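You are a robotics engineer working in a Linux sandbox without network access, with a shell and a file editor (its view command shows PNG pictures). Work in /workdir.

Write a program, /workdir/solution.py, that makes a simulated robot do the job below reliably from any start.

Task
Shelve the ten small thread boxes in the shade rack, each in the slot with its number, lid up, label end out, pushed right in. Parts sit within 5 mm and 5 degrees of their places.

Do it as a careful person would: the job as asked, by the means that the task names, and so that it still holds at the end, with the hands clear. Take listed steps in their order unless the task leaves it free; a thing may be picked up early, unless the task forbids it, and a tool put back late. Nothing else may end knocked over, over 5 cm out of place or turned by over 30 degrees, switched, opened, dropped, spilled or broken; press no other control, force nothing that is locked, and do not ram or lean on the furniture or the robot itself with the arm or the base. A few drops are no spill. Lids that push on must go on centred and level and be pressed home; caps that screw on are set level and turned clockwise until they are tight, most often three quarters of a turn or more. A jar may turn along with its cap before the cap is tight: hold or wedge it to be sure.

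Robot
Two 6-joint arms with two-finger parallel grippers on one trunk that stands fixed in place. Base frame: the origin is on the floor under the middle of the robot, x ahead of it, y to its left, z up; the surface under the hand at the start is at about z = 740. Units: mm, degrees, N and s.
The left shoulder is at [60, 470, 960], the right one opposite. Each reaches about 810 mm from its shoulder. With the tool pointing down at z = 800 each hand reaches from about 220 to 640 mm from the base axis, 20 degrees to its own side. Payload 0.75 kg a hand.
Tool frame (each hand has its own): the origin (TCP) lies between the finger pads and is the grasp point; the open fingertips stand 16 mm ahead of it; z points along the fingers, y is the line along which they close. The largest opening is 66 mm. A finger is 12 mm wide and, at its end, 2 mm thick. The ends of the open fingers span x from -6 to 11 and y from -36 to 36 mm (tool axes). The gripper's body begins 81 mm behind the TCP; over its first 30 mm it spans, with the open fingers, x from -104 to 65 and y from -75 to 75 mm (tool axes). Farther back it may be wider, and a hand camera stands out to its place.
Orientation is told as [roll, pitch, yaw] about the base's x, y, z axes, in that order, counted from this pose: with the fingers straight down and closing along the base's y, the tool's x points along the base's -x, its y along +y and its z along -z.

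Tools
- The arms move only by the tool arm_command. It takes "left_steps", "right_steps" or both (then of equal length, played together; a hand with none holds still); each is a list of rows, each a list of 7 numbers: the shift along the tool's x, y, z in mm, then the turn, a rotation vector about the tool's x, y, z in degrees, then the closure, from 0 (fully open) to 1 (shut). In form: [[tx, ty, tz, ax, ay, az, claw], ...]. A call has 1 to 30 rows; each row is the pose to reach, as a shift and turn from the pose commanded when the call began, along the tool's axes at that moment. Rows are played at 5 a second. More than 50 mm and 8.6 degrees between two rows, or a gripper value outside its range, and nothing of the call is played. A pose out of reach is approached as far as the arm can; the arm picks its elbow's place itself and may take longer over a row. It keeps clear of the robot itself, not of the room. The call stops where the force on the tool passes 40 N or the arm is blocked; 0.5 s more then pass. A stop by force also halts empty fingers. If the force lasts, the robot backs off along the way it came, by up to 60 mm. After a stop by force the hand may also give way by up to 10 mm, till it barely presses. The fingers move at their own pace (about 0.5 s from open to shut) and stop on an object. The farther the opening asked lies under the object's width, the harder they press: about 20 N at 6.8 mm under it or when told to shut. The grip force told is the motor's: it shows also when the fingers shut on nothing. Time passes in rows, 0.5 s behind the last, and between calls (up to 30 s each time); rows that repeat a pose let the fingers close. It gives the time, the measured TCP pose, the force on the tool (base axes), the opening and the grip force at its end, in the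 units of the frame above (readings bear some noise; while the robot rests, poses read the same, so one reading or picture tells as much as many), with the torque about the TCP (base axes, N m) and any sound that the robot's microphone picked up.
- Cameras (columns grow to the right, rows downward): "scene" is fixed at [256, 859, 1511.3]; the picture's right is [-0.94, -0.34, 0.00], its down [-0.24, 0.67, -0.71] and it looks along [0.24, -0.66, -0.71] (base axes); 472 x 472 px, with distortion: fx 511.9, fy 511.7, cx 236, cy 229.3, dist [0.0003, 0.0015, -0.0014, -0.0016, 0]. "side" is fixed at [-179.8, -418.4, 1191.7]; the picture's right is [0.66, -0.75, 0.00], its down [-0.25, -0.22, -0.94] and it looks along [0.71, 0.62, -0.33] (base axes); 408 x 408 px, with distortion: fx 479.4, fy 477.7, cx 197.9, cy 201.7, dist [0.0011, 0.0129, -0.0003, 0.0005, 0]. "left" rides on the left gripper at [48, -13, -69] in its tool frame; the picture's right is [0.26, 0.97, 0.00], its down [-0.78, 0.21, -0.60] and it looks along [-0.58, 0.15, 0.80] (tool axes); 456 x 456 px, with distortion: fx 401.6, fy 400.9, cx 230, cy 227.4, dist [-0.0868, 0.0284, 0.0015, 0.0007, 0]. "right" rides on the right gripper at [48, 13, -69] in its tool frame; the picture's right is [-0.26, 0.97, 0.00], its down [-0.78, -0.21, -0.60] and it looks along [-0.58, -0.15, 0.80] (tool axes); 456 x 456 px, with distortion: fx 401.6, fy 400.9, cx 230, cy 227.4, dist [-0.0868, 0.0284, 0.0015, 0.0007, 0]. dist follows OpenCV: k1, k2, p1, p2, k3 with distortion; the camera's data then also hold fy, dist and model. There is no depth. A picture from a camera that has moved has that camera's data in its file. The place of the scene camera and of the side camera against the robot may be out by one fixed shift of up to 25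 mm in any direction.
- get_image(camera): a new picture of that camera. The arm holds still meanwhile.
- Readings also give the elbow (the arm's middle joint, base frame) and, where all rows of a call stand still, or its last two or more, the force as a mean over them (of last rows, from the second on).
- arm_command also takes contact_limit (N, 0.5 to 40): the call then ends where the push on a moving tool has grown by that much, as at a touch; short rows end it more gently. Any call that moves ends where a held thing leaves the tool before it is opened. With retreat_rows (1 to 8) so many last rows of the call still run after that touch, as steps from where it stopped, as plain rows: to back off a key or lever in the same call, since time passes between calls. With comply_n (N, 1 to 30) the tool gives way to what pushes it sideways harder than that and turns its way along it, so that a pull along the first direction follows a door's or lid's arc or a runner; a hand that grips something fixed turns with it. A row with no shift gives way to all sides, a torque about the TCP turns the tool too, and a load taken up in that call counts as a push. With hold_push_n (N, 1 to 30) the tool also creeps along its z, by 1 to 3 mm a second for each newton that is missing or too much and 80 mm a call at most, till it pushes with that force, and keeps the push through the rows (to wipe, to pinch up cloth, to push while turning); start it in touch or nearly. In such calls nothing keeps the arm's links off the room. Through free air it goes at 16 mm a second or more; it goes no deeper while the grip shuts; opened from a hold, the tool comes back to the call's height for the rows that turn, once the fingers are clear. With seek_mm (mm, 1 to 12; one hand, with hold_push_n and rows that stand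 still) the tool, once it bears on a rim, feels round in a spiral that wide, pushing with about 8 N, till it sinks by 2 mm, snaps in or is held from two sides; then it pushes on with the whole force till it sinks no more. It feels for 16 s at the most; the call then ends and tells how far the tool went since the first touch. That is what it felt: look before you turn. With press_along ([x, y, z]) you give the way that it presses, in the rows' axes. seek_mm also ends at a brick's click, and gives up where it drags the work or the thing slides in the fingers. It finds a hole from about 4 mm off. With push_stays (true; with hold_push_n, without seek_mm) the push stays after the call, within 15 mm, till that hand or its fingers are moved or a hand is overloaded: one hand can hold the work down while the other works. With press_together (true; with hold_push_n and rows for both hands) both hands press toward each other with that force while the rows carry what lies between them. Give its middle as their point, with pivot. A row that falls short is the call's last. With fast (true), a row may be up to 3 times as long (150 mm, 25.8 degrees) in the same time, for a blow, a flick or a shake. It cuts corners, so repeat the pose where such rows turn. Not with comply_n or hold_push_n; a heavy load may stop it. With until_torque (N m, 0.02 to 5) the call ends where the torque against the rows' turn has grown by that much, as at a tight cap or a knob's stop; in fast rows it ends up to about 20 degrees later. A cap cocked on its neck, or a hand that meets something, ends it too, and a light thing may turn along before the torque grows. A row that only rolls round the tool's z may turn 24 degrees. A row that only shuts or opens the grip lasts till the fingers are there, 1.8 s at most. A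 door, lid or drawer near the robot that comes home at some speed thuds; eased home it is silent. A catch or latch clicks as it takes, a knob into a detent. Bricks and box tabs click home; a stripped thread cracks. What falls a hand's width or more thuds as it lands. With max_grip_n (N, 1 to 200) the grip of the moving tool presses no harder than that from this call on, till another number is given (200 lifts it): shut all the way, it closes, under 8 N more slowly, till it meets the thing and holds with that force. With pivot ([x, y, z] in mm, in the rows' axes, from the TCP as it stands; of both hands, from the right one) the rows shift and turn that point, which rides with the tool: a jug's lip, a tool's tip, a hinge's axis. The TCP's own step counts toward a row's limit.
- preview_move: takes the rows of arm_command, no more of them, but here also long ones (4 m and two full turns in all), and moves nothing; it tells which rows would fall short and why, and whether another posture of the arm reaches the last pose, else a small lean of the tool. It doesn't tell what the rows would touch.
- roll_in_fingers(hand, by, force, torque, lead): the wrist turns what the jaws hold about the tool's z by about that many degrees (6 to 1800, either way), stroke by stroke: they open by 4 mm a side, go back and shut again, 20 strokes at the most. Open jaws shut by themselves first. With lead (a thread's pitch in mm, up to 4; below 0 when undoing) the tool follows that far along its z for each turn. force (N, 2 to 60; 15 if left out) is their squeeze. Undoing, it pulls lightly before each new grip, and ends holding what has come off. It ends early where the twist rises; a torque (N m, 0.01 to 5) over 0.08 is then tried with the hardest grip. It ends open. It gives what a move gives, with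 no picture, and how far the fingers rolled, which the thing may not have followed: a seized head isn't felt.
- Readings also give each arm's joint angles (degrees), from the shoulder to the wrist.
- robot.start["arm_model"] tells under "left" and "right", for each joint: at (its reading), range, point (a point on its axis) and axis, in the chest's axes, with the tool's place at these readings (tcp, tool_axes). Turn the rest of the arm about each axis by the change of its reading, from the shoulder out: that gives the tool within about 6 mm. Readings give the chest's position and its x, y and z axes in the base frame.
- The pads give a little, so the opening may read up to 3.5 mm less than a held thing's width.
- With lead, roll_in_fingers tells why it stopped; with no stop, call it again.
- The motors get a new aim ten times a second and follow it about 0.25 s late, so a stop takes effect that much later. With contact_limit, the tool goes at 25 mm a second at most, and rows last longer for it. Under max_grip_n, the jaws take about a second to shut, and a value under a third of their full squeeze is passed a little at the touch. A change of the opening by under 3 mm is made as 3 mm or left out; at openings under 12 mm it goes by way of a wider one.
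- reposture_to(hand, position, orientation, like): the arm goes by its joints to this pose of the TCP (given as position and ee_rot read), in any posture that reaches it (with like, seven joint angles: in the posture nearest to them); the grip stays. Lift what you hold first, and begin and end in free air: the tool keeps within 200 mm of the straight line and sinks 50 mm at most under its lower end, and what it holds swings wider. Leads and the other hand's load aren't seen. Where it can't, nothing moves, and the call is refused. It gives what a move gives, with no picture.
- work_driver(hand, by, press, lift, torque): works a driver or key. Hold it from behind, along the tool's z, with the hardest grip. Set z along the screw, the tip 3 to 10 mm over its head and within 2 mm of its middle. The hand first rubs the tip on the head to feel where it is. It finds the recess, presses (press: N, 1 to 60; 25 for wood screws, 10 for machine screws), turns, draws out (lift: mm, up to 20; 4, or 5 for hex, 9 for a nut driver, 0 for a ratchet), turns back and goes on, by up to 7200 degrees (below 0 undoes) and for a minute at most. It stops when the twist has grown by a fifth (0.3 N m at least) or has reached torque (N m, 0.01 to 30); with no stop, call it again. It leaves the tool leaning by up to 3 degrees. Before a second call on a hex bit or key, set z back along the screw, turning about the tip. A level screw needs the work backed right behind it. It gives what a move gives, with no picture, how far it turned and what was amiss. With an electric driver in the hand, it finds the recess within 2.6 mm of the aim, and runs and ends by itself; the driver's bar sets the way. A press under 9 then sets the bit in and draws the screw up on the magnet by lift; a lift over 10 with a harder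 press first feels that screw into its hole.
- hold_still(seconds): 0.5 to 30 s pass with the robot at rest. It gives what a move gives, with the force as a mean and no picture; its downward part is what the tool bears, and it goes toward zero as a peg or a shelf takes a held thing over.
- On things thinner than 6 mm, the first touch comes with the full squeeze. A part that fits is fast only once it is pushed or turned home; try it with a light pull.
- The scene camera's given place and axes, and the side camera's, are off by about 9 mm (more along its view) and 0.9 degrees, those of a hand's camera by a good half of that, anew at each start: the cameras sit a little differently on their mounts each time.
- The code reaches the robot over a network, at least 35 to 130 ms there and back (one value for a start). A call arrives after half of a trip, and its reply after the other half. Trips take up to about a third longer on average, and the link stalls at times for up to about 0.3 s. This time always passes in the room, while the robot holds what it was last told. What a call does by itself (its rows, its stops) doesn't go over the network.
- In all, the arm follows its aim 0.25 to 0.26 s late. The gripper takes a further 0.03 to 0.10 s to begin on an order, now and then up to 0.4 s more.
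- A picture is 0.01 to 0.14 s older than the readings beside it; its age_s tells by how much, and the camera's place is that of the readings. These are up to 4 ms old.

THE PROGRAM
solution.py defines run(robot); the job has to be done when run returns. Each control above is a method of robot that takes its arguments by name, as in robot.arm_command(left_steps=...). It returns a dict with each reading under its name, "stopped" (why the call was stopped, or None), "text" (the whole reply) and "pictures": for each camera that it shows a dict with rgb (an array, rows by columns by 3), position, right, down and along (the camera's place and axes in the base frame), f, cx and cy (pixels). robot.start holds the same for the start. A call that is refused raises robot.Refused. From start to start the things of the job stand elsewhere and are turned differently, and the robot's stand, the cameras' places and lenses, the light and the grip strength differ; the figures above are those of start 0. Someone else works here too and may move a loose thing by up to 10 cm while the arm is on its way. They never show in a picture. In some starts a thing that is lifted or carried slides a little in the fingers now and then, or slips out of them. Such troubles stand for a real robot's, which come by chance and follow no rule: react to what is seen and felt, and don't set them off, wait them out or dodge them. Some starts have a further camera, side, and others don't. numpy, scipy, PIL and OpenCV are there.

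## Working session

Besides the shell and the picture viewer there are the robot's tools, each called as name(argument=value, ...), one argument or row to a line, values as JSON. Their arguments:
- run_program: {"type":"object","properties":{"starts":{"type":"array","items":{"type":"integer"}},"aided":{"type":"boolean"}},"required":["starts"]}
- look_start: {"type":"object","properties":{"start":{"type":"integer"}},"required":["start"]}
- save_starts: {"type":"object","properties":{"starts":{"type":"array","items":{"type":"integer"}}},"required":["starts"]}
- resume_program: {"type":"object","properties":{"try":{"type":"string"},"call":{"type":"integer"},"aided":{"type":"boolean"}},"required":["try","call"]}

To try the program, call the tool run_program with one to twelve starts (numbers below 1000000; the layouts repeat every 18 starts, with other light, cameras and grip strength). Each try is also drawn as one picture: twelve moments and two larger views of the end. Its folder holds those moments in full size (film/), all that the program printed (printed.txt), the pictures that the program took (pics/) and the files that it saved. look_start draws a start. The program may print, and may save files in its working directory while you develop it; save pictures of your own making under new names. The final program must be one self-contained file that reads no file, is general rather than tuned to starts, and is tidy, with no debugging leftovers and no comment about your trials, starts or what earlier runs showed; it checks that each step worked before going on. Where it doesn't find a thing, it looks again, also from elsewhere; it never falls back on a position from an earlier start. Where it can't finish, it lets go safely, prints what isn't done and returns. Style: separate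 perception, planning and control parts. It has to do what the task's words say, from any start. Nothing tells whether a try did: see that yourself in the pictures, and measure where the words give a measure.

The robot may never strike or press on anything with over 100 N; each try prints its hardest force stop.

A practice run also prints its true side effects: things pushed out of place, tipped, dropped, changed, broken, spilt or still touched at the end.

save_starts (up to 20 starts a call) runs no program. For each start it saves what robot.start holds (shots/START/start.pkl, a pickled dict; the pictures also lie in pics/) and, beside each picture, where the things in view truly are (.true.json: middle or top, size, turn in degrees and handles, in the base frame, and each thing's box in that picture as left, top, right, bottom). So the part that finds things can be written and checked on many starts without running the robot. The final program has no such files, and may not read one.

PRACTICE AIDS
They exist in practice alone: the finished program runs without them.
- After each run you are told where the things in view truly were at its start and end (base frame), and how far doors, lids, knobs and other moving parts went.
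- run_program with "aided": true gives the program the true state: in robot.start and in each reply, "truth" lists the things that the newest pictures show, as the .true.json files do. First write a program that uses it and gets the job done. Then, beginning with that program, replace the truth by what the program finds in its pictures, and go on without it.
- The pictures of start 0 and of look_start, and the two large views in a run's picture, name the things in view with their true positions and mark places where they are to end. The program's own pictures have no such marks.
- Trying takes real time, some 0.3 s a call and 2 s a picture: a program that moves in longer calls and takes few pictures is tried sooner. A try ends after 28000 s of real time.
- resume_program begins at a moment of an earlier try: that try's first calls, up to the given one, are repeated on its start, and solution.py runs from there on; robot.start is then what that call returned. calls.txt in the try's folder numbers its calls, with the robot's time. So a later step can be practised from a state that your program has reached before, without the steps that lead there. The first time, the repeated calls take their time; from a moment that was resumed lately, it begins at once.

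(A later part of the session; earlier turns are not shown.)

```bash
cd /workdir/dev; cat src/c_vision.py
```

```text
# ======================================================================================
# Perception: pictures in, poses in the camera's axes out
# ======================================================================================

CREAM = np.array([1.0, 0.88, 0.66], np.float32)
BLOOM = 0.37  # pixels by which a bright area spreads over its edge


def sample(image, pixels):
    flat = np.asarray(pixels, np.float32).reshape(-1, 2)
    if not len(flat):
        return np.zeros(np.shape(pixels)[:-1] + image.shape[2:], np.float32)
    grid = np.resize(flat, (-(-len(flat) // 256), 256, 2))
    values = cv2.remap(image, grid, None, cv2.INTER_LINEAR, borderMode=cv2.BORDER_REPLICATE)
    return values.reshape((-1,) + image.shape[2:])[:len(flat)].reshape(np.shape(pixels)[:-1] + image.shape[2:])


class View:
    """One picture with its lens, and what stands in the way of its sight."""

    def __init__(self, picture):
        self.rgb = np.asarray(picture["rgb"], np.float32)
        self.pale = (self.rgb / CREAM).min(2)
        smooth = cv2.GaussianBlur(self.pale, (0, 0), 1.5)
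        self.gradient = np.dstack([cv2.Sobel(smooth, -1, 1, 0), cv2.Sobel(smooth, -1, 0, 1)]) / 8
        self.gradient /= np.linalg.norm(self.gradient, axis=2, keepdims=True) + 3
        self.focal = np.array([picture["f"], picture.get("fy", picture["f"])], float)
        self.centre = np.array([picture["cx"], picture["cy"]], float)
        self.lens = np.asarray(picture.get("dist", np.zeros(5)), float)
        self.told = frame(picture["position"])
        axes = np.array([picture["right"], picture["down"], picture["along"]]).T
        self.told[:3, :3] = Rotation.from_matrix(axes).as_matrix()
        self.free = np.zeros(self.pale.shape, np.float32)
        self.free[3:-3, 3:-3] = 1

    def pixels(self, points):
        depth = np.maximum(points[..., 2], 1.0)
        x, y = (np.clip(points[..., axis] / depth, -1.6, 1.6) for axis in (0, 1))
        k1, k2, p1, p2, k3 = self.lens
        r2 = x * x + y * y
        radial = 1 + r2 * (k1 + r2 * (k2 + r2 * k3))
        bent = (x * radial + 2 * p1 * x * y + p2 * (r2 + 2 * x * x),
                y * radial + 2 * p2 * x * y + p1 * (r2 + 2 * y * y))
        return np.stack(bent, -1) * self.focal + self.centre

    def rays(self, pixels):
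        matrix = np.array([[self.focal[0], 0, self.centre[0]], [0, self.focal[1], self.centre[1]], [0, 0, 1]])
        flat = cv2.undistortPoints(np.asarray(pixels, float).reshape(-1, 1, 2), matrix, self.lens)[:, 0]
        return np.c_[flat, np.ones(len(flat))]

    def mask_fingers(self, tool, opening):
        for side in (-1, 1):
            root_near, tip_near, tip_inner, tip_far, root_far = finger_corners(opening, side)
            ends = [tip_near + (root_near - tip_near) * 1.6, tip_far + (root_far - tip_far) * 1.4]
            behind = ends[1] + (25, side * 25, 0)
            outline = self.pixels(apply(tool, [ends[0], tip_near, tip_inner, tip_far, ends[1], behind]))
            hull = cv2.convexHull(np.round(outline).astype(np.int32))
            cv2.fillConvexPoly(self.free, hull, 0)
            cv2.polylines(self.free, [hull], True, 0, 7)

    def shows(self, points, blocks=()):
        """Which points, in the camera's axes, are in plain sight."""
        seen = (points[:, 2] > 15) & (sample(self.free, self.pixels(points)) > 0.99)
        for block in blocks:
            seen &= ~block.hides(np.zeros(3), points)
        return seen

    def colour(self, points, blocks=()):
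        """The median colour of the visible points, or None if too few show."""
        points = points[self.shows(points, blocks)]
        return np.median(sample(self.rgb, self.pixels(points)), axis=0) if len(points) >= 4 else None


@dataclass
class Fit:
    pose: np.ndarray
    information: np.ndarray
    expected: np.ndarray
    found: np.ndarray
    label_evidence: float = 0.0

    def share(self, part=slice(None), least=1):
        """How many of the edge samples that should show were found."""
        return self.found[part].sum() / max(self.expected[part].sum(), least)

    def turned(self):
        """The same sighting of a box, with its ends swapped."""
        swap = adjoint(HALF_TURN)
        return Fit(self.pose @ HALF_TURN, swap @ self.information @ swap, self.expected, self.found,
                   -self.label_evidence)

    def merit(self):
        return 2 * int(self.found.sum()) - int(self.expected.sum())


def project_edges(view, pose, edges, blocks):
    """Pixels, normals toward the brighter side and visibility of edge samples."""
    points = apply(pose, edges[:, :3])
    pixels = view.pixels(points)
    tangent = view.pixels(apply(pose, edges[:, :3] + 0.2 * edges[:, 6:9])) - pixels
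    bright = view.pixels(apply(pose, edges[:, :3] + 0.2 * edges[:, 3:6])) - pixels
    normals = unit(np.c_[-tangent[:, 1], tangent[:, 0]])
    normals[(normals * bright).sum(1) < 0] *= -1
    sight = unit(inverse(pose)[:3, 3] - edges[:, :3])
    facing = np.maximum((sight * edges[:, 9:12]).sum(1), (sight * edges[:, 12:15]).sum(1)) > 0.13
    return pixels, normals, (facing | ~edges[:, 9:12].any(1)) & view.shows(points, blocks)


def search_edges(view, pixels, normals, signed, radius, magnification):
    """The offset of the best edge along each normal, and whether there is one. Near edges are the more blurred."""
    steps = np.arange(-radius - 6.25, radius + 6.3, 0.5)
    line = pixels[:, None] + steps[None, :, None] * normals[:, None]
    across = np.c_[-normals[:, 1], normals[:, 0]][:, None]
    colours = sum(sample(view.rgb, line + k * across) for k in (-1, 0, 1)) / 3
    colours[signed] = (colours[signed] / CREAM).min(2, keepdims=True)
    sums = np.cumsum(colours, axis=1)
    rows, middles = np.arange(len(pixels))[:, None], np.arange(12, len(steps) - 13)
    widths = np.clip(2.6 + magnification, 4, 12).astype(int)[:, None]
    inside = (sums[rows, middles + widths] - sums[rows, middles]) / widths[..., None]
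    rise = inside - (sums[rows, middles] - sums[rows, middles - widths]) / widths[..., None]
    rise = np.where(signed[:, None], rise[..., 0], np.abs(rise).max(2))
    steps, rows = steps[middles] + 0.25, rows[:, 0]
    best = 1 + np.argmax(rise[:, 1:-1] * (1 - 0.5 * (steps[1:-1] / radius) ** 2), axis=1)
    for _ in range(2):
        best = np.clip(best + np.argmax([rise[rows, best + k] for k in (-1, 0, 1)], axis=0) - 1, 1, len(steps) - 2)
    before, peak, after = rise[rows, best - 1], rise[rows, best], rise[rows, best + 1]
    clear = (peak >= np.maximum(before, after)) & (peak > 3.5 + 0.07 * inside[rows, best].min(1))
    refinement = 0.25 * (before - after) / np.minimum(before - 2 * peak + after, -1e-6)
    return steps[best] + refinement + BLOOM * signed, clear


def align(view, pose, edges, prior, covariance, radii, blocks=()):
    """Pulls a model's edges onto the picture's, held near the prior pose by its covariance."""
    stiffness, signed = np.linalg.inv(covariance), edges[:, 15] > 0
    information, found, expected = np.zeros((6, 6)), np.zeros(len(edges), bool), np.zeros(len(edges), bool)
    for radius in radii:
        pixels, normals, expected = project_edges(view, pose, edges, blocks)
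        magnification = view.focal[0] / np.maximum(apply(pose, edges[:, :3])[:, 2], 1)
        offsets, clear = search_edges(view, pixels[expected], normals[expected], signed[expected], radius + 0.5,
                                      magnification[expected])
        used = np.flatnonzero(expected)[clear]
        found = np.zeros(len(edges), bool)
        if len(used) < 6:
            return Fit(pose, np.zeros((6, 6)), expected, found)
        model, normals = edges[used, :3], normals[used]
        targets = pixels[used] + offsets[clear, None] * normals
        noise = np.where(signed, 0.55 + 0.1 * magnification, 0.9 + 0.4 * magnification)[used]
        for step in range(4):
            points = apply(pose, model)
            misses = ((targets - view.pixels(points)) * normals).sum(1)
            slope = normals * view.focal / points[:, 2:]
            slope = np.c_[slope, -(slope * points[:, :2]).sum(1) / points[:, 2]] @ pose[:3, :3]
            jacobian = np.c_[slope, np.cross(model, slope) * RAD]
            scale = np.maximum(noise, radius / (2 + 1.5 * step))
            weights = 1 / (noise * (1 + (misses / scale) ** 2)) ** 2
            information = jacobian.T @ (jacobian * weights[:, None])
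            pull = jacobian.T @ (weights * misses) + stiffness @ twist(inverse(pose) @ prior)
            pose = pose @ nudge(np.linalg.solve(information + stiffness, pull))
        found[used[np.abs(misses) < 1.6 * noise]] = True
    return Fit(pose, information, expected, found)


def slide_onto_edges(view, guesses, edges, reach, blocks=()):
    """Turns the line of sight to each guessed pose, by up to reach pixels, to where it meets the most edges.

    Gives the poses so found, the best first.
    """
    gradient = np.pad(view.gradient, ((reach, reach), (reach, reach), (0, 0)))
    matches, size = [], 2 * reach + 1
    for guess in guesses:
        pixels, normals, seen = project_edges(view, guess, edges, blocks)
        scores = np.zeros((size, size), np.float32)
        for (column, row), normal in zip(np.round(pixels[seen]).astype(int), normals[seen].astype(np.float32)):
            scores += gradient[row:row + size, column:column + size] @ normal
        row, column = np.unravel_index(scores.argmax(), scores.shape)
        if seen.any():
            middle = pixels[seen].mean(0)
            old, new = view.rays([middle, middle + (column - reach, row - reach)])
            guess = frame(rotation=np.cross(unit(old), unit(new)) / RAD) @ guess
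        matches.append((scores.max() - 0.4 * seen.sum(), guess))
    return [pose for _, pose in sorted(matches, key=lambda match: -match[0])]


def camera_spread(pose, shift, turn):
    """The covariance, in a thing's axes, that comes of not knowing where the camera is."""
    mapping = adjoint(inverse(pose))
    return mapping @ spread(*[shift] * 3, *[turn] * 3) @ mapping.T


def fit_fingers(view, tool, opening):
    """The tool's pose as the camera sees it."""
    edges = finger_edges(opening)
    fits = []
    for depth in range(-18, 19, 4):
        guesses = [frame((x, y, depth)) @ tool for x, y in itertools.product((-8, 0, 8), repeat=2)]
        pose = slide_onto_edges(view, guesses, edges, 28)[0]
        fits.append(align(view, pose, edges, tool, camera_spread(tool, 5.0, 0.4), (12, 8, 5, 3, 2, 2)))
    return max(fits, key=lambda fit: fit.share(least=50))


def find_ovals(view, camera):
    """Rough poses, in the base frame, of the boxes whose lid shows its whole oval."""
    smooth = cv2.GaussianBlur(view.pale, (0, 0), 0.7)
    poses = []
    for level in np.geomspace(70, 245, 16):
        contours, _ = cv2.findContours((smooth > level).astype(np.uint8), cv2.RETR_LIST, cv2.CHAIN_APPROX_NONE)
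        for contour in contours:
            if len(contour) < 50 or cv2.contourArea(contour, oriented=True) > -150:
                continue
            pose = oval_pose(view.rays(contour) @ camera[:3, :3].T, camera[:3, 3])
            if pose is not None:
                poses.append(pose)
    groups = []
    for pose in poses:
        sight = (pose[:3, 3] - camera[:3, 3]) / gap(pose, camera)
        group = next((members for way, members in groups if np.linalg.norm(way - sight) < 0.04), None)
        groups.append((sight, [pose])) if group is None else group.append(pose)
    return [members[len(members) // 2] for _, members in groups]


def oval_pose(rays, eye):
    """The level box whose oval has this outline, if there is one."""
    if rays[:, 2].max() > -0.2:
        return None
    ground = rays[:, :2] / -rays[:, 2:]
    middle, axes, angle = cv2.fitEllipse((ground * 1000).astype(np.float32))
    middle, axes = np.array(middle) / 1000, np.array(axes) / 2000
    if not 1.65 < axes[1] / max(axes[0], 1e-6) < 2.7:
        return None
    local = (ground - middle) @ frame(rotation=(0, 0, angle))[:2, :2] / axes
    if np.quantile(np.abs(np.linalg.norm(local, axis=1) - 1), 0.9) > 0.085:
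        return None
    depth = math.sqrt(OVAL_HALF.prod() / axes.prod())
    height = eye[2] - depth - BOX_HALF[2]
    if not -45 < height - BOARD_Z < 200:
        return None
    return frame((*(eye[:2] + middle * depth), height), (0, 0, wrap(angle + 90)))


def search_reach(view, pose, points, covariance):
    """How many pixels from their expected places these points of a thing may show."""
    pixels = view.pixels(apply(pose, points))
    factor = np.linalg.cholesky(covariance + 1e-6 * np.eye(6))
    variance = sum(((view.pixels(apply(pose @ nudge(step), points)) - pixels) ** 2).sum(1) for step in factor.T)
    return int(np.clip(2.5 * math.sqrt(np.median(variance)) + 3, 5, 45))


def track(view, guess, covariance, guide, edges, blocks):
    """Fits a model near its expected pose; the guide edges, which are the clearest, lead the way."""
    seen = project_edges(view, guess, guide, blocks)[2]
    if seen.sum() < 18:
        return None
    leeway = 4 * covariance + spread(1.5, 1.5, 1.5, 0.7, 0.7, 0.7)
    pose, = slide_onto_edges(view, [guess], guide, search_reach(view, guess, guide[seen, :3], covariance), blocks)
    pose = align(view, pose, guide, guess, leeway, (9, 6, 4), blocks).pose
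    return align(view, pose, edges, guess, leeway, (6, 4, 3, 2), blocks)


def track_rack(view, guess, covariance, blocks):
    fit = track(view, guess, covariance, RACK_EDGES, RACK_EDGES, blocks)
    return fit if fit and fit.share(least=30) > 0.68 else None


def judge_box(fit):
    """Passes a fit that rests on enough of the box's print, and notes whether the label end is borne out."""
    if fit is None or max(fit.share(OVAL, 24), fit.share(LABEL, 24)) < 0.8 or fit.share(OUTLINE, 10) < 0.45:
        return None
    if fit.expected[LABEL].sum() >= 20:
        fit.label_evidence = 2 * fit.share(LABEL) - 1.1
    return fit


def track_box(view, guess, covariance, blocks):
    return judge_box(track(view, guess, covariance, BOX_EDGES[PRINT], BOX_EDGES, blocks))


def fit_new_box(view, guess):
    leeway = spread(10, 10, 15, 6, 6, 6)
    pose = align(view, guess, OVAL_EDGES, guess, leeway, (4, 3, 2)).pose
    if lettering_bias(view, pose) < 0:
        pose, guess = pose @ HALF_TURN, guess @ HALF_TURN
    return judge_box(align(view, pose, BOX_EDGES, guess, leeway, (7, 5, 3, 2)))


def fit_held_box(view, tool, held, blocks):
    """Finds the box between the fingers, where it may have slid and swung since it was last seen."""
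    mapping = adjoint(inverse(held))
    fit = track_box(view, tool @ held, mapping @ spread(3, 0.7, 3, 1.2, 2.5, 1.2) @ mapping.T, blocks)
    if fit and fit.share(PRINT) > 0.92 and fit.share(OUTLINE) > 0.6:
        return fit
    guesses = [tool @ frame((x, 0, z), Y * swing) @ held
               for x, z, swing in grid((-12, 0, 12, 24), (-6, 3, 12, 21, 30), range(-40, 41, 8))]
    leeway, fits = spread(20, 20, 20, 10, 10, 10), [fit]
    for pose in slide_onto_edges(view, guesses, BOX_EDGES[PRINT], 32, blocks)[:12]:
        fit = judge_box(align(view, pose, BOX_EDGES, pose, leeway, (20, 15, 12, 9, 6, 4, 3, 2), blocks))
        if fit and pinched(inverse(tool) @ fit.pose):
            fits.append(fit)
    return max(filter(None, fits), key=Fit.merit, default=None)


def pinched(held):
    """Whether a box at this pose in the tool's axes lies between the fingers."""
    return abs(held[1, 3]) < 6 and abs(held[1, 1]) > math.cos(16 * RAD)


def find_rack(view, camera):
    """Looks for the upper row of labels in a plan view. Gives the fit, and whether it is sure to the slot."""
    cell, corner = 2.0, camera[:2, 3] - 600
    points = np.c_[corner + grid(range(600), range(600)) * cell, np.full(360000, BOARD_Z + SHELF_TOP[1])]
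    points = apply(inverse(camera), points)
    seen = view.shows(points).reshape(600, 600).astype(np.float32)
    plan = np.log(sample(view.rgb.min(2), view.pixels(points)) + 20).reshape(600, 600)
    plan = seen * (plan - cv2.blur(plan * seen, (25, 25)) / (cv2.blur(seen, (25, 25)) + 1e-3))
    middle = frame((SHELF_FRONT[1] + 13.25, 0, SHELF_TOP[1]))
    matches = []
    scales = 1 + np.arange(-24, 25, 8) / (camera[2, 3] - BOARD_Z - SHELF_TOP[1])
    for yaw, scale in itertools.product(range(-32, 33, 4), scales):
        x, y = (grid(range(-55, 56), range(-85, 86)) * cell / scale @ frame(rotation=(0, 0, yaw))[:2, :2]).T
        strip = (np.abs(x) < 14) & (np.abs(y) < 2.5 * SLOT_PITCH + 8)
        label = (np.abs(x) < 10) & (np.abs(y) < 2.5 * SLOT_PITCH) & (np.abs((y + 28) % SLOT_PITCH - 28) < 24)
        pattern = (label - strip * label.sum() / strip.sum()).reshape(111, 171).astype(np.float32)
        scores = cv2.filter2D(plan, -1, pattern) / scale
        place = corner + cell * np.array(np.unravel_index(scores.argmax(), scores.shape))
        place = camera[:3, 3] + (np.r_[place, BOARD_Z + SHELF_TOP[1]] - camera[:3, 3]) / scale
        matches.append((scores.max(), inverse(camera) @ frame(place, (0, 0, yaw)) @ inverse(middle)))
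    matches.sort(key=lambda match: -match[0])
    guesses = [match @ middle @ frame(rotation=turn) @ inverse(middle)
               for _, match in matches[:12] for turn in grid((-4, 0, 4), (-4, 0, 4), (-1.5, 1.5))]
    pose = slide_onto_edges(view, guesses, RACK_EDGES[::2], 28)[0]
    leeway = spread(20, 20, 20, 5, 5, 5)
    pose = align(view, pose, RACK_EDGES, pose, leeway, (10, 8, 6, 4, 3)).pose
    shifted = [pose @ frame(Y * SLOT_PITCH * step) for step in range(-3, 4)]
    fits = sorted((align(view, pose, RACK_EDGES, pose, leeway, (6, 4, 3, 2, 2)) for pose in shifted),
                  key=Fit.merit, reverse=True)
    if fits[0].share(least=300) < 0.55:
        return None, False
    return fits[0], fits[0].merit() > fits[1].merit() + 40 and fits[0].expected.mean() > 0.85


def tint(view, pose, coloured, neutral, blocks):
    """A print's colour against the pale print beside it, as logarithms; light and camera cancel."""
    colours = [view.colour(apply(pose, points), blocks) for points in (coloured, neutral)]
    return None if colours[0] is None or colours[1] is None else np.log((colours[0] + 8) / (colours[1] + 8))


def swatch_tint(view, rack, slot, blocks=()):
    coloured = grid((10, 13, 16), (11, 14, 17), (0,))
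    neutral = np.vstack([grid((9, 13, 17), (4.5,), (0,)), grid((13,), (-21.5,), (0,))])
    return tint(view, rack @ frame(slot_origin(slot)), coloured, neutral, blocks)


def lid_tint(view, pose, blocks=()):
    coloured = grid((-32, -27, -22, 22, 27, 32), (-19.5, -17.5, 17.5, 19.5), BOX_HALF[2:])
    neutral = np.vstack([grid((-16, -8, 0, 8, 16), (-11.5, 11.5), BOX_HALF[2:]), grid((-30, 30), (0,), BOX_HALF[2:])])
    return tint(view, pose, coloured, neutral, blocks)


def lettering_bias(view, pose, blocks=()):
    """Above zero if the name's tall letters lie toward the label end, as they do on a box."""
    points = grid(np.arange(-24, 24.1, 0.75), np.arange(-8.5, 8.6, 0.5), BOX_HALF[2:])
    if not view.shows(apply(pose, points), blocks).all():
        return 0.0
    shade = sample(view.rgb[..., 0], view.pixels(apply(pose, points))).reshape(65, 35)
    ink = np.clip(0.93 - shade / (np.quantile(shade, 0.85, axis=1)[:, None] + 1), 0, None).ravel()
    weight = ink * np.clip(np.abs(points[:, 1]) - 2.5, 0, 3)
    return float(-(weight * np.sign(points[:, 0])).sum() / (weight.sum() + 5))
```

```bash
cd /workdir/dev; cat src/d_world.py
```

```text
# ======================================================================================
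# World state: what the pictures so far say about the arms, the rack and the boxes
# ======================================================================================

SIDES = ("left", "right")
RACK = "rack"
FULL_OPENING = 66.0

# An arm's error terms: joint offsets, sag under its own weight, shift of its base, twist of its flange,
# and a twist that holds only near the present posture.
OFFSETS, SAG, BASE, FLANGE, LOCAL = slice(0, 6), slice(6, 9), slice(9, 12), slice(12, 18), slice(18, 24)
ARM_SIGMAS = np.array([1, 1.2, 1.2, 2.5, 2.5, 2.5] + [0.5] * 3 + [3] * 3 + [1.5] * 3 + [0.5] * 3
                      + [0.7] * 3 + [0.18] * 3)
ON_BOARD = spread(80, 80, 0.4, 0.2, 0.2, 30)
ANYHOW = spread(80, 80, 80, 30, 30, 30)
MODEL_NOISE = spread(0.25, 0.25, 0.25, 0.15, 0.15, 0.15)
GATE = 30.0


def tool_reading(reply, side):
    pose = frame(reply[side + "_position"])
    pose[:3, :3] = Rotation.from_euler("xyz", reply[side + "_ee_rot"], degrees=True).as_matrix()
    return pose @ DOWN


def level(pose, height):
    return frame((*pose[:2, 3], height), Z * heading(pose))


class Estimate:
    """A Kalman filter over both arms' errors and the poses of the rack and the boxes."""

    def __init__(self, start):
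        self.chains = {side: Chain(start, side) for side in SIDES}
        self.errors = {side: np.zeros(24) for side in SIDES}
        self.mounts, self.poses = {}, {}
        self.span = {side: slice(24 * index, 24 * index + 24) for index, side in enumerate(SIDES)}
        self.span.update({name: slice(48 + 6 * index, 54 + 6 * index) for index, name in enumerate([RACK] + SLOTS)})
        self.covariance = spread(*ARM_SIGMAS, *ARM_SIGMAS, *np.zeros(66))

    @staticmethod
    def flex(joints, errors):
        upper, forearm = np.sin(joints[..., 1] * RAD), np.sin((joints[..., 1] + joints[..., 2]) * RAD)
        hand = np.sin((joints[..., 1] + joints[..., 2] + joints[..., 4]) * RAD)
        flex = np.zeros(joints.shape)
        flex[..., [1, 2, 4]] = np.stack([upper + 0.6 * forearm - 1.1, forearm - 0.8, hand], -1) * errors[SAG]
        return flex + errors[OFFSETS]

    def tool(self, side, joints, errors=None):
        """Where the tool truly is at these joint readings."""
        errors = self.errors[side] if errors is None else errors
        pose = self.chains[side].forward(joints + self.flex(joints, errors))
        return frame(errors[BASE]) @ pose @ nudge(errors[FLANGE] + errors[LOCAL])

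    def camera(self, side, joints, errors=None):
        return self.tool(side, joints, errors) @ self.mounts[side]

    def joints(self, side, poses):
        """The joint readings at which the tool truly has these poses."""
        errors = self.errors[side]
        true = self.chains[side].solve(frame(-errors[BASE]) @ poses @ inverse(nudge(errors[FLANGE] + errors[LOCAL])))
        return true - self.flex(true - self.flex(true, errors), errors)

    def margin(self, side, poses):
        return self.chains[side].margin(self.joints(side, poses))

    def forget_posture(self, side, travel):
        """Lets the local error fade as the joints move away."""
        keep, index = math.exp(-travel / 15), np.arange(len(self.covariance))[self.span[side]][LOCAL]
        self.errors[side][LOCAL] *= keep
        self.covariance[index] *= keep
        self.covariance[:, index] *= keep
        self.covariance[index, index] += ARM_SIGMAS[LOCAL] ** 2 * (1 - keep ** 2) + (ARM_SIGMAS[LOCAL] / 6) ** 2

    def put(self, name, pose, covariance):
        span = self.span[name]
        self.poses[name] = pose
        self.covariance[span] = self.covariance[:, span] = 0
        self.covariance[span, span] = covariance

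    def loosen(self, name, covariance):
        self.covariance[self.span[name], self.span[name]] += covariance

    def predict(self, side, joints, name):
        """A thing's pose in the camera's axes, and how it depends on the filter's state."""
        pose, errors = self.poses[name], self.errors[side]
        seen = inverse(self.camera(side, joints)) @ pose
        jacobian = np.zeros((6, len(self.covariance)))
        for column, step in enumerate(np.eye(24) * 1e-3, self.span[side].start):
            change = inverse(self.camera(side, joints, errors + step) @ seen) @ pose
            jacobian[:, column] = np.r_[change[:3, 3], change[[2, 0, 1], [1, 2, 0]] / RAD] / 1e-3
        jacobian[:, self.span[name]] = np.kron(np.eye(2), pose[:3, :3].T)
        return seen, jacobian

    def expect(self, side, joints, name):
        seen, jacobian = self.predict(side, joints, name)
        return seen, jacobian @ self.covariance @ jacobian.T

    def update(self, side, joints, name, fit):
        """Takes in a sighting, unless it contradicts what is known."""
        before = dict(self.errors), dict(self.poses)
        change = np.zeros(len(self.covariance))
        for _ in range(3):
            seen, jacobian = self.predict(side, joints, name)
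            miss = twist(inverse(seen) @ fit.pose) + jacobian @ change
            cross = self.covariance @ jacobian.T
            weight = np.linalg.solve(np.eye(6) + fit.information @ (MODEL_NOISE + jacobian @ cross), fit.information)
            change = cross @ weight @ miss
            self.errors = {key: errors + change[self.span[key]] for key, errors in before[0].items()}
            self.poses = {key: self.moved(pose, change[self.span[key]]) for key, pose in before[1].items()}
        if miss @ weight @ miss > GATE:
            self.errors, self.poses = before
            return False
        self.covariance -= cross @ weight @ cross.T
        self.covariance = (self.covariance + self.covariance.T) / 2
        return True

    @staticmethod
    def moved(pose, change):
        return frame(pose[:3, 3] + change[:3], change[3:]) @ frame(-pose[:3, 3]) @ pose


@dataclass
class Load:
    """A box in a hand; its pose is in tool axes."""
    side: str
    slot: tuple
    pose: np.ndarray
    measured: bool = False

    def firm(self):
        """Whether the box was seen with the fingertips well down its sides."""
        x, _, z = apply(inverse(self.pose), FINGERTIP)
        return self.measured and z < BOX_HALF[2] - 11 and abs(x) < BOX_HALF[0] - 8


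class World:
    """Boxes go by the slot that they belong in."""

    def __init__(self, start):
        self.estimate = Estimate(start)
        self.told_mounts, self.last_joints = {}, {}
        self.finger_share = dict.fromkeys(SIDES, 0.0)
        self.swatches = {slot: [] for slot in SLOTS}
        self.lettering = dict.fromkeys(SLOTS, 0.0)
        self.missing = set(SLOTS)
        self.in_sight = {}
        self.rack_sure = False
        self.load = None

    @property
    def rack(self):
        return self.estimate.poses.get(RACK)

    def pose(self, slot):
        return self.estimate.poses[slot]

    def lying(self):
        held = self.load and self.load.slot
        return [slot for slot in SLOTS if slot not in self.missing and slot != held]

    def blocks(self, without=None):
        return [Block(self.pose(slot), BOX_HALF) for slot in self.lying() if slot != without]

    def offset(self, slot):
        """The box's twist from its place in the rack."""
        return twist(inverse(self.rack @ slot_pose(slot)) @ self.pose(slot))

    def in_lane(self, slot):
        """Whether the box rests on its shelf, lined up with its slot."""
        x, y, z, roll, pitch, yaw = self.offset(slot)
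        return (slot not in self.missing and SHELF_FRONT[slot[0]] - SEATED_X < x < 10
                and abs(y) < 7 and abs(z) < 4 and max(abs(roll), abs(pitch)) < 5 and abs(yaw) < 9)

    def seated(self, slot):
        return self.in_lane(slot) and self.offset(slot)[0] > -2.2

    def release(self, tool):
        load, self.load = self.load, None
        self.estimate.put(load.slot, tool @ load.pose, spread(4, 4, 4, 3, 3, 3))

    def shove(self, slot, fingertips):
        """Expects a box to lie just ahead of the fingertips that pushed it."""
        ahead = apply(inverse(self.rack @ slot_pose(slot)), fingertips)[0] + BOX_HALF[0]
        depth = np.clip(ahead, self.offset(slot)[0], 0)
        self.estimate.put(slot, self.rack @ slot_pose(slot) @ frame(X * depth), spread(4, 2.5, 1.5, 0.7, 0.7, 1.5))

    def lose(self, tool):
        self.missing.add(self.load.slot)
        self.release(tool)

    def learn_mount(self, side, reply, picture):
        """Needs a picture taken at rest, with the readings that go with it."""
        self.told_mounts[side] = inverse(tool_reading(reply, side)) @ View(picture).told
        self.estimate.mounts[side] = self.told_mounts[side]

    def observe(self, side, picture, opening):
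        """Takes in a hand camera's picture and gives the joint readings at which it was taken."""
        view, estimate = View(picture), self.estimate
        joints = estimate.chains[side].solve(view.told @ inverse(self.told_mounts[side]))
        estimate.forget_posture(side, np.abs(joints - self.last_joints.get(side, joints)).max())
        self.last_joints[side] = joints
        if self.rack is None or self.finger_share[side] < 0.7 and opening > 60:
            self.see_fingers(side, view, opening)
        view.mask_fingers(inverse(estimate.mounts[side]), opening)
        self.in_sight = {}
        if self.load and self.load.side == side:
            self.see_load(side, view)
        self.see_rack(side, view)
        if all(self.swatches.values()):
            self.see_boxes(side, view)
        return joints

    def cover(self, side, without=None):
        """What may hide things from the camera, in its axes."""
        blocks = self.blocks(without) + rack_solids(self.rack)
        to_camera = inverse(self.estimate.camera(side, self.last_joints[side]))
        blocks = [Block(to_camera @ block.pose, block.half) for block in blocks]
        if self.load and self.load.side == side and self.load.slot != without:
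            blocks.append(Block(inverse(self.estimate.mounts[side]) @ self.load.pose, BOX_HALF + 1.5))
        return blocks

    def see_fingers(self, side, view, opening):
        fit = fit_fingers(view, inverse(self.told_mounts[side]), opening)
        if fit.share(least=50) > max(0.6, self.finger_share[side]):
            self.finger_share[side] = fit.share(least=50)
            self.estimate.mounts[side] = inverse(fit.pose)

    def see_load(self, side, view):
        mount = self.estimate.mounts[side]
        fit = fit_held_box(view, inverse(mount), self.load.pose, self.cover(side, self.load.slot))
        self.load.measured = fit is not None
        if fit:
            self.load.pose = mount @ fit.pose
            self.in_sight[self.load.slot] = fit

    def see_rack(self, side, view):
        estimate, joints = self.estimate, self.last_joints[side]
        if not self.rack_sure:
            camera = estimate.camera(side, joints)
            fit, self.rack_sure = find_rack(view, camera)
            if fit is None or self.rack is not None and not self.rack_sure:
                return
            estimate.put(RACK, level(camera @ fit.pose, BOARD_Z), spread(80, 80, 0.1, 0.05, 0.05, 30))
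            if not self.rack_sure:
                return
        else:
            guess, covariance = estimate.expect(side, joints, RACK)
            fit = track_rack(view, guess, covariance, self.cover(side))
        if fit and estimate.update(side, joints, RACK, fit):
            self.in_sight[RACK] = fit
            blocks = self.cover(side)
            for slot, tints in self.swatches.items():
                colour = swatch_tint(view, fit.pose, slot, blocks) if len(tints) < 5 else None
                if colour is not None:
                    tints.append(colour)

    def identify(self, colour):
        """The slot whose swatch has the lid's colour, if one clearly has."""
        if colour is None:
            return None
        misses = np.array([colour + np.log(CREAM) - np.median(self.swatches[slot], axis=0) for slot in SLOTS])
        distances = np.linalg.norm(misses - 0.5 * misses.mean(1, keepdims=True), axis=1)
        best, second = np.argsort(distances)[:2]
        return SLOTS[best] if distances[best] < min(0.35, 0.7 * distances[second]) else None

    def see_boxes(self, side, view):
        estimate, joints = self.estimate, self.last_joints[side]
        held = self.load and self.load.slot
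        camera = estimate.camera(side, joints)
        for pose in find_ovals(view, camera):
            fit = fit_new_box(view, inverse(camera) @ pose)
            slot = fit and self.identify(lid_tint(view, fit.pose))
            if slot and slot != held and slot not in self.in_sight:
                self.take_sighting(side, view, slot, fit)
        for slot in SLOTS:
            if slot in estimate.poses and slot != held and slot not in self.in_sight:
                guess, covariance = estimate.expect(side, joints, slot)
                blocks = self.cover(side, slot)
                fit = track_box(view, guess, covariance, blocks)
                if fit and self.identify(lid_tint(view, fit.pose, blocks)) in (slot, None):
                    self.take_sighting(side, view, slot, fit)
                elif project_edges(view, guess, OVAL_EDGES, blocks)[2].mean() > 0.8 and not self.seated(slot):
                    self.missing.add(slot)

    def take_sighting(self, side, view, slot, fit):
        estimate, joints = self.estimate, self.last_joints[side]
        known = slot in estimate.poses
        if known and (estimate.camera(side, joints) @ fit.pose)[:3, 0] @ self.pose(slot)[:3, 0] < 0:
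            fit = fit.turned()
        if not (known and estimate.update(side, joints, slot, fit)):
            pose = estimate.camera(side, joints) @ fit.pose
            if not (known and gap(pose, self.pose(slot)) < 15):
                self.lettering[slot] = 0.0
            estimate.put(slot, level(pose, BOARD_Z + BOX_HALF[2]), ON_BOARD)
            if not estimate.update(side, joints, slot, fit):
                estimate.put(slot, pose, ANYHOW)
                estimate.update(side, joints, slot, fit)
        self.lettering[slot] += lettering_bias(view, fit.pose, self.cover(side, slot)) + fit.label_evidence
        if self.lettering[slot] < 0:
            self.lettering[slot] *= -1
            estimate.poses[slot], fit = self.pose(slot) @ HALF_TURN, fit.turned()
        self.missing.discard(slot)
        self.in_sight[slot] = fit
```

```bash
cd /workdir/dev; cat src/e_planning.py
```

```text
# ======================================================================================
# Planning: poses and paths from the world state; nothing here moves the robot
# ======================================================================================

NARROW_OPENING, RELEASE_OPENING, PUSH_OPENING = 58.0, 61.0, 28.0
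CARRY_LIFT = 64.0


def tool_pose(place, tilt=0.0, roll=0.0, yaw=0.0):
    """The tool pointing down, then leaning so that it points ahead."""
    return frame(place, Z * yaw) @ frame(rotation=X * roll) @ frame(rotation=-Y * tilt) @ DOWN


def raised(poses, height):
    return frame(Z * height) @ poses


def grasp_pose(along, up, tilt, roll, yaw):
    return frame(rotation=Z * yaw) @ tool_pose((along, 0, up), tilt, roll)


def hover_pose(along, up, tilt, roll, yaw):
    """Above a grasp, and as far back as the camera needs to see the lid."""
    back, _, height = apply(frame(rotation=Y * tilt), (48, 0, 69))
    ahead = back - 25 - (height + 55) * math.tan(min(tilt + 22, 57) * RAD)
    return frame(Z * up, Z * yaw) @ frame(rotation=X * roll) @ tool_pose((ahead, 0, 76 - up), tilt)


# Grasps across the box, in its axes. The box rights itself between the fingers of a rolled tool.
GRASP_TABLE = np.vstack([grid((-42, -34, -26, -14, 0, 14, 28, 40), (3, 9, 16), range(-36, 43, 6), (0,), (0, 180)),
                         grid((-34, -14, 14, 34), (10,), range(-36, 37, 12), (-18, -12, -6, 6, 12, 18), (0, 180))])
GRASPS = np.array([grasp_pose(*row) for row in GRASP_TABLE])
HOLDS = np.array([grasp_pose(*row * (1, 1, 1, 0, 1)) for row in GRASP_TABLE])
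HOVERS = np.array([hover_pose(*row) for row in GRASP_TABLE])
HOLD_HOVERS = np.array([hover_pose(*row * (1, 1, 1, 0, 1)) for row in GRASP_TABLE])
STAGES = np.array([frame((x, y, BOX_HALF[2]), Z * yaw)
                   for x, y, yaw in grid((-245, -215, -185, -155), range(-330, 331, 30), range(-180, 180, 20))])


def hand_points(opening):
    return np.vstack([finger_points(opening), HAND_POINTS])


def clearance(poses, points, blocks):
    """The least distance between the points, at each pose, and the blocks."""
    cloud = apply(poses, points)
    middle = cloud.mean(1)
    radius = np.linalg.norm(points - points.mean(0), axis=1).max()
    least = np.full(len(poses), 60.0)
    for block in blocks:
        near = block.distance(middle) < radius + 60
        if near.any():
            least[near] = np.minimum(least[near], block.distance(cloud[near]).min(1))
    return least


def shortfall(value, wanted):
    return np.maximum(wanted - value, 0)


@dataclass
class Job:
    """One box to be picked up; without a stage it goes straight into its slot."""
    cost: float
    slot: tuple
    side: str
    grasp: int
    opening: float
    stage: np.ndarray = None


class Planner:
    def __init__(self, world):
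        self.world, self.estimate = world, world.estimate
        self.setbacks = {slot: np.zeros(len(GRASPS)) for slot in SLOTS}

    def fixed(self):
        return keep_outs(self.world.rack) + rack_bulk(self.world.rack)

    def nearest_side(self, point):
        return min(SIDES, key=lambda side: np.linalg.norm(self.estimate.chains[side].shoulder - point))

    @property
    def shelver(self):
        return self.nearest_side(self.world.rack[:3, 3])

    def park_pose(self, side):
        return tool_pose(self.estimate.chains[side].shoulder + (240, 0, 110))

    # ---- Looking

    def viewpoint(self, side, now, target, distance, tilt=-12.0, yaw=None, through=(2, 0, 22)):
        """A free pose from which the camera sees the target between the fingers, or None."""
        eye = self.estimate.mounts[side][:3, 3]
        aim = eye + distance * unit(through - eye)
        table = grid(tilt + np.arange(-16, 33, 8), heading(self.world.rack) + np.arange(-165, 181, 15))
        poses = np.array([tool_pose(target, lean, yaw=turn) @ frame(-aim) for lean, turn in table])
        margin = self.estimate.margin(side, poses)
        wanted = heading(now @ DOWN) if yaw is None else heading(self.world.rack) + yaw
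        cost = np.abs(table[:, 0] - tilt) + 0.3 * np.abs(wrap(table[:, 1] - wanted)) + shortfall(margin, 8)
        room = clearance(poses, hand_points(FULL_OPENING), self.fixed() + self.world.blocks())
        cost[(margin < 0) | (room < 30)] = np.inf
        return poses[cost.argmin()] if np.isfinite(cost.min()) else None

    # ---- Grasping

    def reach_costs(self, side, boxes, grasps, hovers):
        """What the arm's reach adds to each of these grasps on each of these boxes."""
        tools = boxes[:, None] @ grasps
        poses = np.stack([tools, raised(tools, CARRY_LIFT), boxes[:, None] @ hovers])
        joints = self.estimate.joints(side, poses)
        margin = self.estimate.chains[side].margin(joints).min(0)
        steady = np.ptp(joints, axis=0).max(-1) < 60
        return np.where((margin > 0) & steady, shortfall(margin, 8), np.inf)

    def grasp_costs(self, side, slot, box, grasps, hovers):
        """Cost and best opening of each grasp, by reach and by the room round the box."""
        costs = np.tile(self.reach_costs(side, box[None], grasps, hovers), (2, 1))
        usable = np.isfinite(costs[0])
        tools, others, fixed = box @ grasps[usable], self.world.blocks(slot), self.fixed()
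        body = np.minimum(clearance(tools, HAND_POINTS, fixed + others + [Block(box, BOX_HALF)]),
                          clearance(box @ hovers[usable], hand_points(FULL_OPENING), fixed + others))
        for cost, opening in zip(costs, (FULL_OPENING, NARROW_OPENING)):
            fingers = finger_points(opening)
            tips = clearance(tools, fingers[:TIP_COUNT], others)
            firm = np.min([body - 4, tips + 1.5, clearance(tools, fingers, fixed)], axis=0)
            fits = clearance(tools, fingers, [Block(box, BOX_HALF)]) > 2
            flanks = clearance(tools, fingers, others)
            penalty = 2 * shortfall(firm, 7) + 1.5 * shortfall(flanks, 5) + 4 * shortfall(flanks, 0)
            cost[usable] += np.where(fits & (firm > 2.5), penalty + (FULL_OPENING - opening) / 2, np.inf)
        return costs.min(0), np.where(costs[0] <= costs[1], FULL_OPENING, NARROW_OPENING)

    # ---- Shelving

    def lane(self, slot, nose, lift=0.0):
        """The box level and in line with its slot, by the depth of its nose and its height over the shelf."""
        return self.world.rack @ slot_pose(slot) @ frame((nose - BOX_HALF[0] - SEATED_X, 0, lift))

    def entry(self, slot):
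        return self.lane(slot, SHELF_FRONT[slot[0]] - 16, (30, 18)[slot[0]])

    def release_depth(self, slot, grasp):
        """How deep the nose can go with this grasp, or None if the box would not rest on the shelf there."""
        points = apply(grasp, hand_points(RELEASE_OPENING))
        low = points[points[:, 2] + slot_pose(slot)[2, 3] < 158]
        middle = min(SHELF_FRONT[1] - 6 - low[:, 0].max(), -25)
        return middle + BOX_HALF[0] if middle > SHELF_FRONT[slot[0]] + 9 else None

    def back_off(self, grasp):
        """How far the hand must draw back to be behind the box's label end."""
        return apply(grasp, FINGERTIP)[0] + BOX_HALF[0] + 16

    def shelving_cost(self, slot, grasp, blocks):
        nose = self.release_depth(slot, grasp)
        if nose is None:
            return np.inf
        boxes = np.array([self.entry(slot), self.lane(slot, SHELF_FRONT[slot[0]], 2), self.lane(slot, nose)])
        tools = np.array([*boxes, self.lane(slot, nose - self.back_off(grasp))]) @ grasp
        joints = self.estimate.joints(self.shelver, tools)
        margin = self.estimate.chains[self.shelver].margin(joints).min()
        if margin < 0 or np.ptp(joints, axis=0).max() > 60:
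            return np.inf
        room = min(clearance(tools, hand_points(RELEASE_OPENING), blocks + keep_outs(self.world.rack)).min(),
                   clearance(boxes, BOX_POINTS, blocks).min())
        return np.inf if room < 5 else shortfall(margin, 8) + shortfall(room, 15)

    def loose_blocks(self, without):
        return [Block(self.world.pose(slot), BOX_HALF) for slot in self.world.lying()
                if slot != without and not self.world.seated(slot)]

    def shelving_costs(self, slot, blocks):
        along, up, tilt, roll, yaw = GRASP_TABLE.T
        costs = 0.4 * np.abs(along - (-26, -34)[slot[0]]) + 0.7 * (up - 3) + 0.25 * np.abs(tilt - 14)
        costs[(roll != 0) | (yaw != 0) | (tilt < 0) | (along > -20)] = np.inf
        for index in np.flatnonzero(np.isfinite(costs)):
            costs[index] += self.shelving_cost(slot, GRASPS[index], blocks)
        return costs

    def push_pose(self, slot, depth, lean):
        """The fingertips at this depth in line with the slot."""
        return self.world.rack @ tool_pose((depth, *slot_pose(slot)[1:3, 3]), *lean) @ frame(-FINGERTIP)

    def push_lean(self, slot, start):
        """Tilt and roll with which the fingertips can push the box home from this depth, or None."""
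        home, options = SEATED_X - BOX_HALF[0], []
        for lean in grid(range(28, 53, 4), range(-30, 31, 10)):
            tools = np.array([self.push_pose(slot, depth, lean) for depth in np.linspace(start, home + 2, 4)])
            joints = self.estimate.joints(self.shelver, tools)
            margin = self.estimate.chains[self.shelver].margin(joints).min()
            if margin > 0 and np.ptp(joints, axis=0).max() < 60:
                points = hand_points(PUSH_OPENING)
                room = min(clearance(tools, points[points[:, 2] < -10], self.fixed()).min() + 3,
                           clearance(tools, points, self.loose_blocks(slot)).min())
                if room > 4:
                    cost = 0.3 * abs(lean[0] - 36) + 0.2 * abs(lean[1]) + shortfall(margin, 10) + shortfall(room, 8)
                    options.append((cost, tuple(lean)))
        return min(options)[1] if options else None

    # ---- Choosing the next job

    def direct_job(self, slot, box, shelving):
        chosen = np.flatnonzero(np.isfinite(shelving))
        if not len(chosen):
            return Job(np.inf, slot, self.shelver, 0, 0)
        costs, openings = self.grasp_costs(self.shelver, slot, box, GRASPS[chosen], HOVERS[chosen])
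        costs += shelving[chosen] + self.setbacks[slot][chosen]
        return Job(costs.min(), slot, self.shelver, chosen[costs.argmin()], openings[costs.argmin()])

    def stage_costs(self, slot, shelving, origin):
        """Places on the board where the box may be set down, and how well they serve for shelving it."""
        stages = self.world.rack @ STAGES
        corners = apply(STAGES, BOX_POINTS)
        room = clearance(stages, BOX_POINTS, self.world.blocks(slot) + rack_bulk(self.world.rack))
        costs = 0.4 * shortfall(room, 55) + 0.02 * np.linalg.norm(stages[:, :3, 3] - origin[:3, 3], axis=1)
        costs += 0.02 * np.abs(wrap(np.degrees(np.arctan2(stages[:, 1, 0], stages[:, 0, 0])) - heading(origin)))
        costs += 0.3 * shortfall(corners[..., 0].min(1), -265)
        costs[(room < 22) | (corners[..., 0].min(1) < -290) | (np.abs(corners[..., 1]).max(1) > 375)] = np.inf
        chosen = np.flatnonzero(np.isfinite(shelving))
        onward = self.reach_costs(self.shelver, stages, GRASPS[chosen], HOVERS[chosen]) + shelving[chosen]
        onward = onward.min(1, initial=np.inf)
        return stages, costs, onward

    def best_stage(self, side, slot, origin, grasps, hovers, grasp_costs):
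        """Cost, grasp and place for setting a box down so that it is nearer to being shelved."""
        shelving = self.shelving_costs(slot, [])
        stages, costs, onward = self.stage_costs(slot, shelving, origin)
        if not np.isfinite(self.shelving_costs(slot, self.loose_blocks(slot))).any():
            costs += 60 * (np.abs(STAGES[:, 1, 3]) < 230)
        away = np.linalg.norm(stages[:, :3, 3] - self.estimate.chains[self.shelver].shoulder, axis=1)
        onward = np.minimum(onward, 60 + away / 10)
        rough = costs + onward + (self.reach_costs(side, stages, grasps, hovers) + grasp_costs).min(1)
        best = np.inf, 0, None
        for index in np.argsort(rough)[:10]:
            if rough[index] < best[0]:
                placing = self.grasp_costs(side, slot, stages[index], grasps, hovers)[0] + grasp_costs
                cost = costs[index] + placing.min()
                cost += min(self.direct_job(slot, stages[index], shelving).cost, 60 + away[index] / 10)
                if cost < best[0]:
                    best = cost, placing.argmin(), stages[index]
        return best

    def relay_job(self, slot, side):
        box = self.world.pose(slot)
        along, up, tilt, roll, _ = GRASP_TABLE.T
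        costs, openings = self.grasp_costs(side, slot, box, GRASPS, HOVERS)
        costs += 0.2 * np.abs(along + 8) + 0.7 * (up - 3) + 0.25 * np.abs(tilt - 6) + 1.2 * np.abs(roll)
        costs += self.setbacks[slot]
        chosen = np.array([index for index in np.argsort(costs)[:70] if np.isfinite(costs[index])])
        if not len(chosen):
            return Job(np.inf, slot, side, 0, 0)
        cost, index, stage = self.best_stage(side, slot, box, HOLDS[chosen], HOLD_HOVERS[chosen], costs[chosen])
        return Job(cost + 15, slot, side, chosen[index], openings[chosen[index]], stage)

    def next_job(self, slots):
        """The cheapest job; boxes in front of the rack go first, as they are in the others' way."""
        def rank(job):
            return job.cost + 0.02 * abs(apply(inverse(self.world.rack), self.world.pose(job.slot)[:3, 3])[1])

        jobs = [self.direct_job(slot, self.world.pose(slot), self.shelving_costs(slot, self.loose_blocks(slot)))
                for slot in slots]
        if min(job.cost for job in jobs) > 25:
            jobs += [self.relay_job(slot, side) for slot in slots for side in SIDES]
        best = min(jobs, key=rank)
        return best if np.isfinite(best.cost) else None

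    def note_setback(self, job):
        """Makes grasps like one that failed dearer, so that another is tried."""
        unlike = np.abs(GRASP_TABLE - GRASP_TABLE[job.grasp]) / (12, 12, 10, 10, 1)
        self.setbacks[job.slot] += 8 * np.exp(-np.square(unlike).sum(1))

    # ---- Paths

    def line(self, side, poses):
        """Joint readings along straight lines through the poses."""
        path = [blend(a, b, share) for a, b in zip(poses, poses[1:]) for share in np.linspace(0, 1, 9)]
        return self.estimate.joints(side, np.array(path))

    def route(self, side, start, goal, load=None):
        """Joint readings along a free path that is as low as it can be and keeps a held box level, or None."""
        points = hand_points(FULL_OPENING)
        blocks = self.world.blocks() + (self.fixed() if self.world.rack is not None else [])
        if load is not None:
            points = np.vstack([points, apply(load, BOX_POINTS)])
        ends = clearance(np.array([start, goal]), points, blocks)
        chain = self.estimate.chains[side]
        least_margin = min(0, self.estimate.margin(side, np.array([start, goal])).min()) - 3
        for wanted, rise in itertools.product((18, 8), (0, 30, 60, 100, 150, 210)):
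            for poses in self.sweeps(side, start, goal, rise):
                joints = self.estimate.joints(side, poses)
                if chain.margin(joints).min() < least_margin or np.abs(np.diff(joints, axis=0)).max() > 25:
                    continue
                away = np.linalg.norm(poses[:, None, :3, 3] - poses[[0, -1], :3, 3], axis=2)
                if (clearance(poses, points, blocks) > np.minimum(wanted, (ends - 2 + 0.1 * away).min(1))).all():
                    return joints
        return None

    def sweeps(self, side, start, goal, rise):
        """Ways up, across and down: straight, bowed toward the robot, and by the joints."""
        top = min(start[2, 3], goal[2, 3]) + rise
        first, last = (raised(pose, shortfall(pose[2, 3], top)) for pose in (start, goal))
        up = [blend(start, first, share) for share in np.linspace(0, 1, 4, endpoint=False)]
        down = [blend(last, goal, share) for share in np.linspace(0.25, 1, 4)]
        shares = np.linspace(0, 1, 31)
        spin = wrap(heading(last[:, 1:]) - heading(first[:, 1:]))
        for turn, bow, lever in itertools.product((spin, spin - math.copysign(360, spin)), (None, 0, 90), (0, -200)):
            a, c = apply(first, Z * lever), apply(last, Z * lever)
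            b = (a + c) / 2 if bow is None else np.r_[min(a[0], c[0]) - bow, max(a, c, key=lambda end: end[0])[1:]]
            b[2] = max(a[2], c[2])
            unturned = frame(rotation=-Z * turn) @ last
            across = [frame(rotation=Z * turn * share) @ blend(first, unturned, share) for share in shares]
            for pose, share in zip(across, shares):
                pose[:3, 3] = (1 - share) ** 2 * a + 2 * share * (1 - share) * b + share ** 2 * c - pose[:3, 2] * lever
            yield np.array(up + across + down)
        a, c = self.estimate.joints(side, np.array([first, last]))
        if np.isfinite([a, c]).all():
            yield np.array(up + [self.estimate.tool(side, a + (c - a) * share) for share in shares] + down)
```

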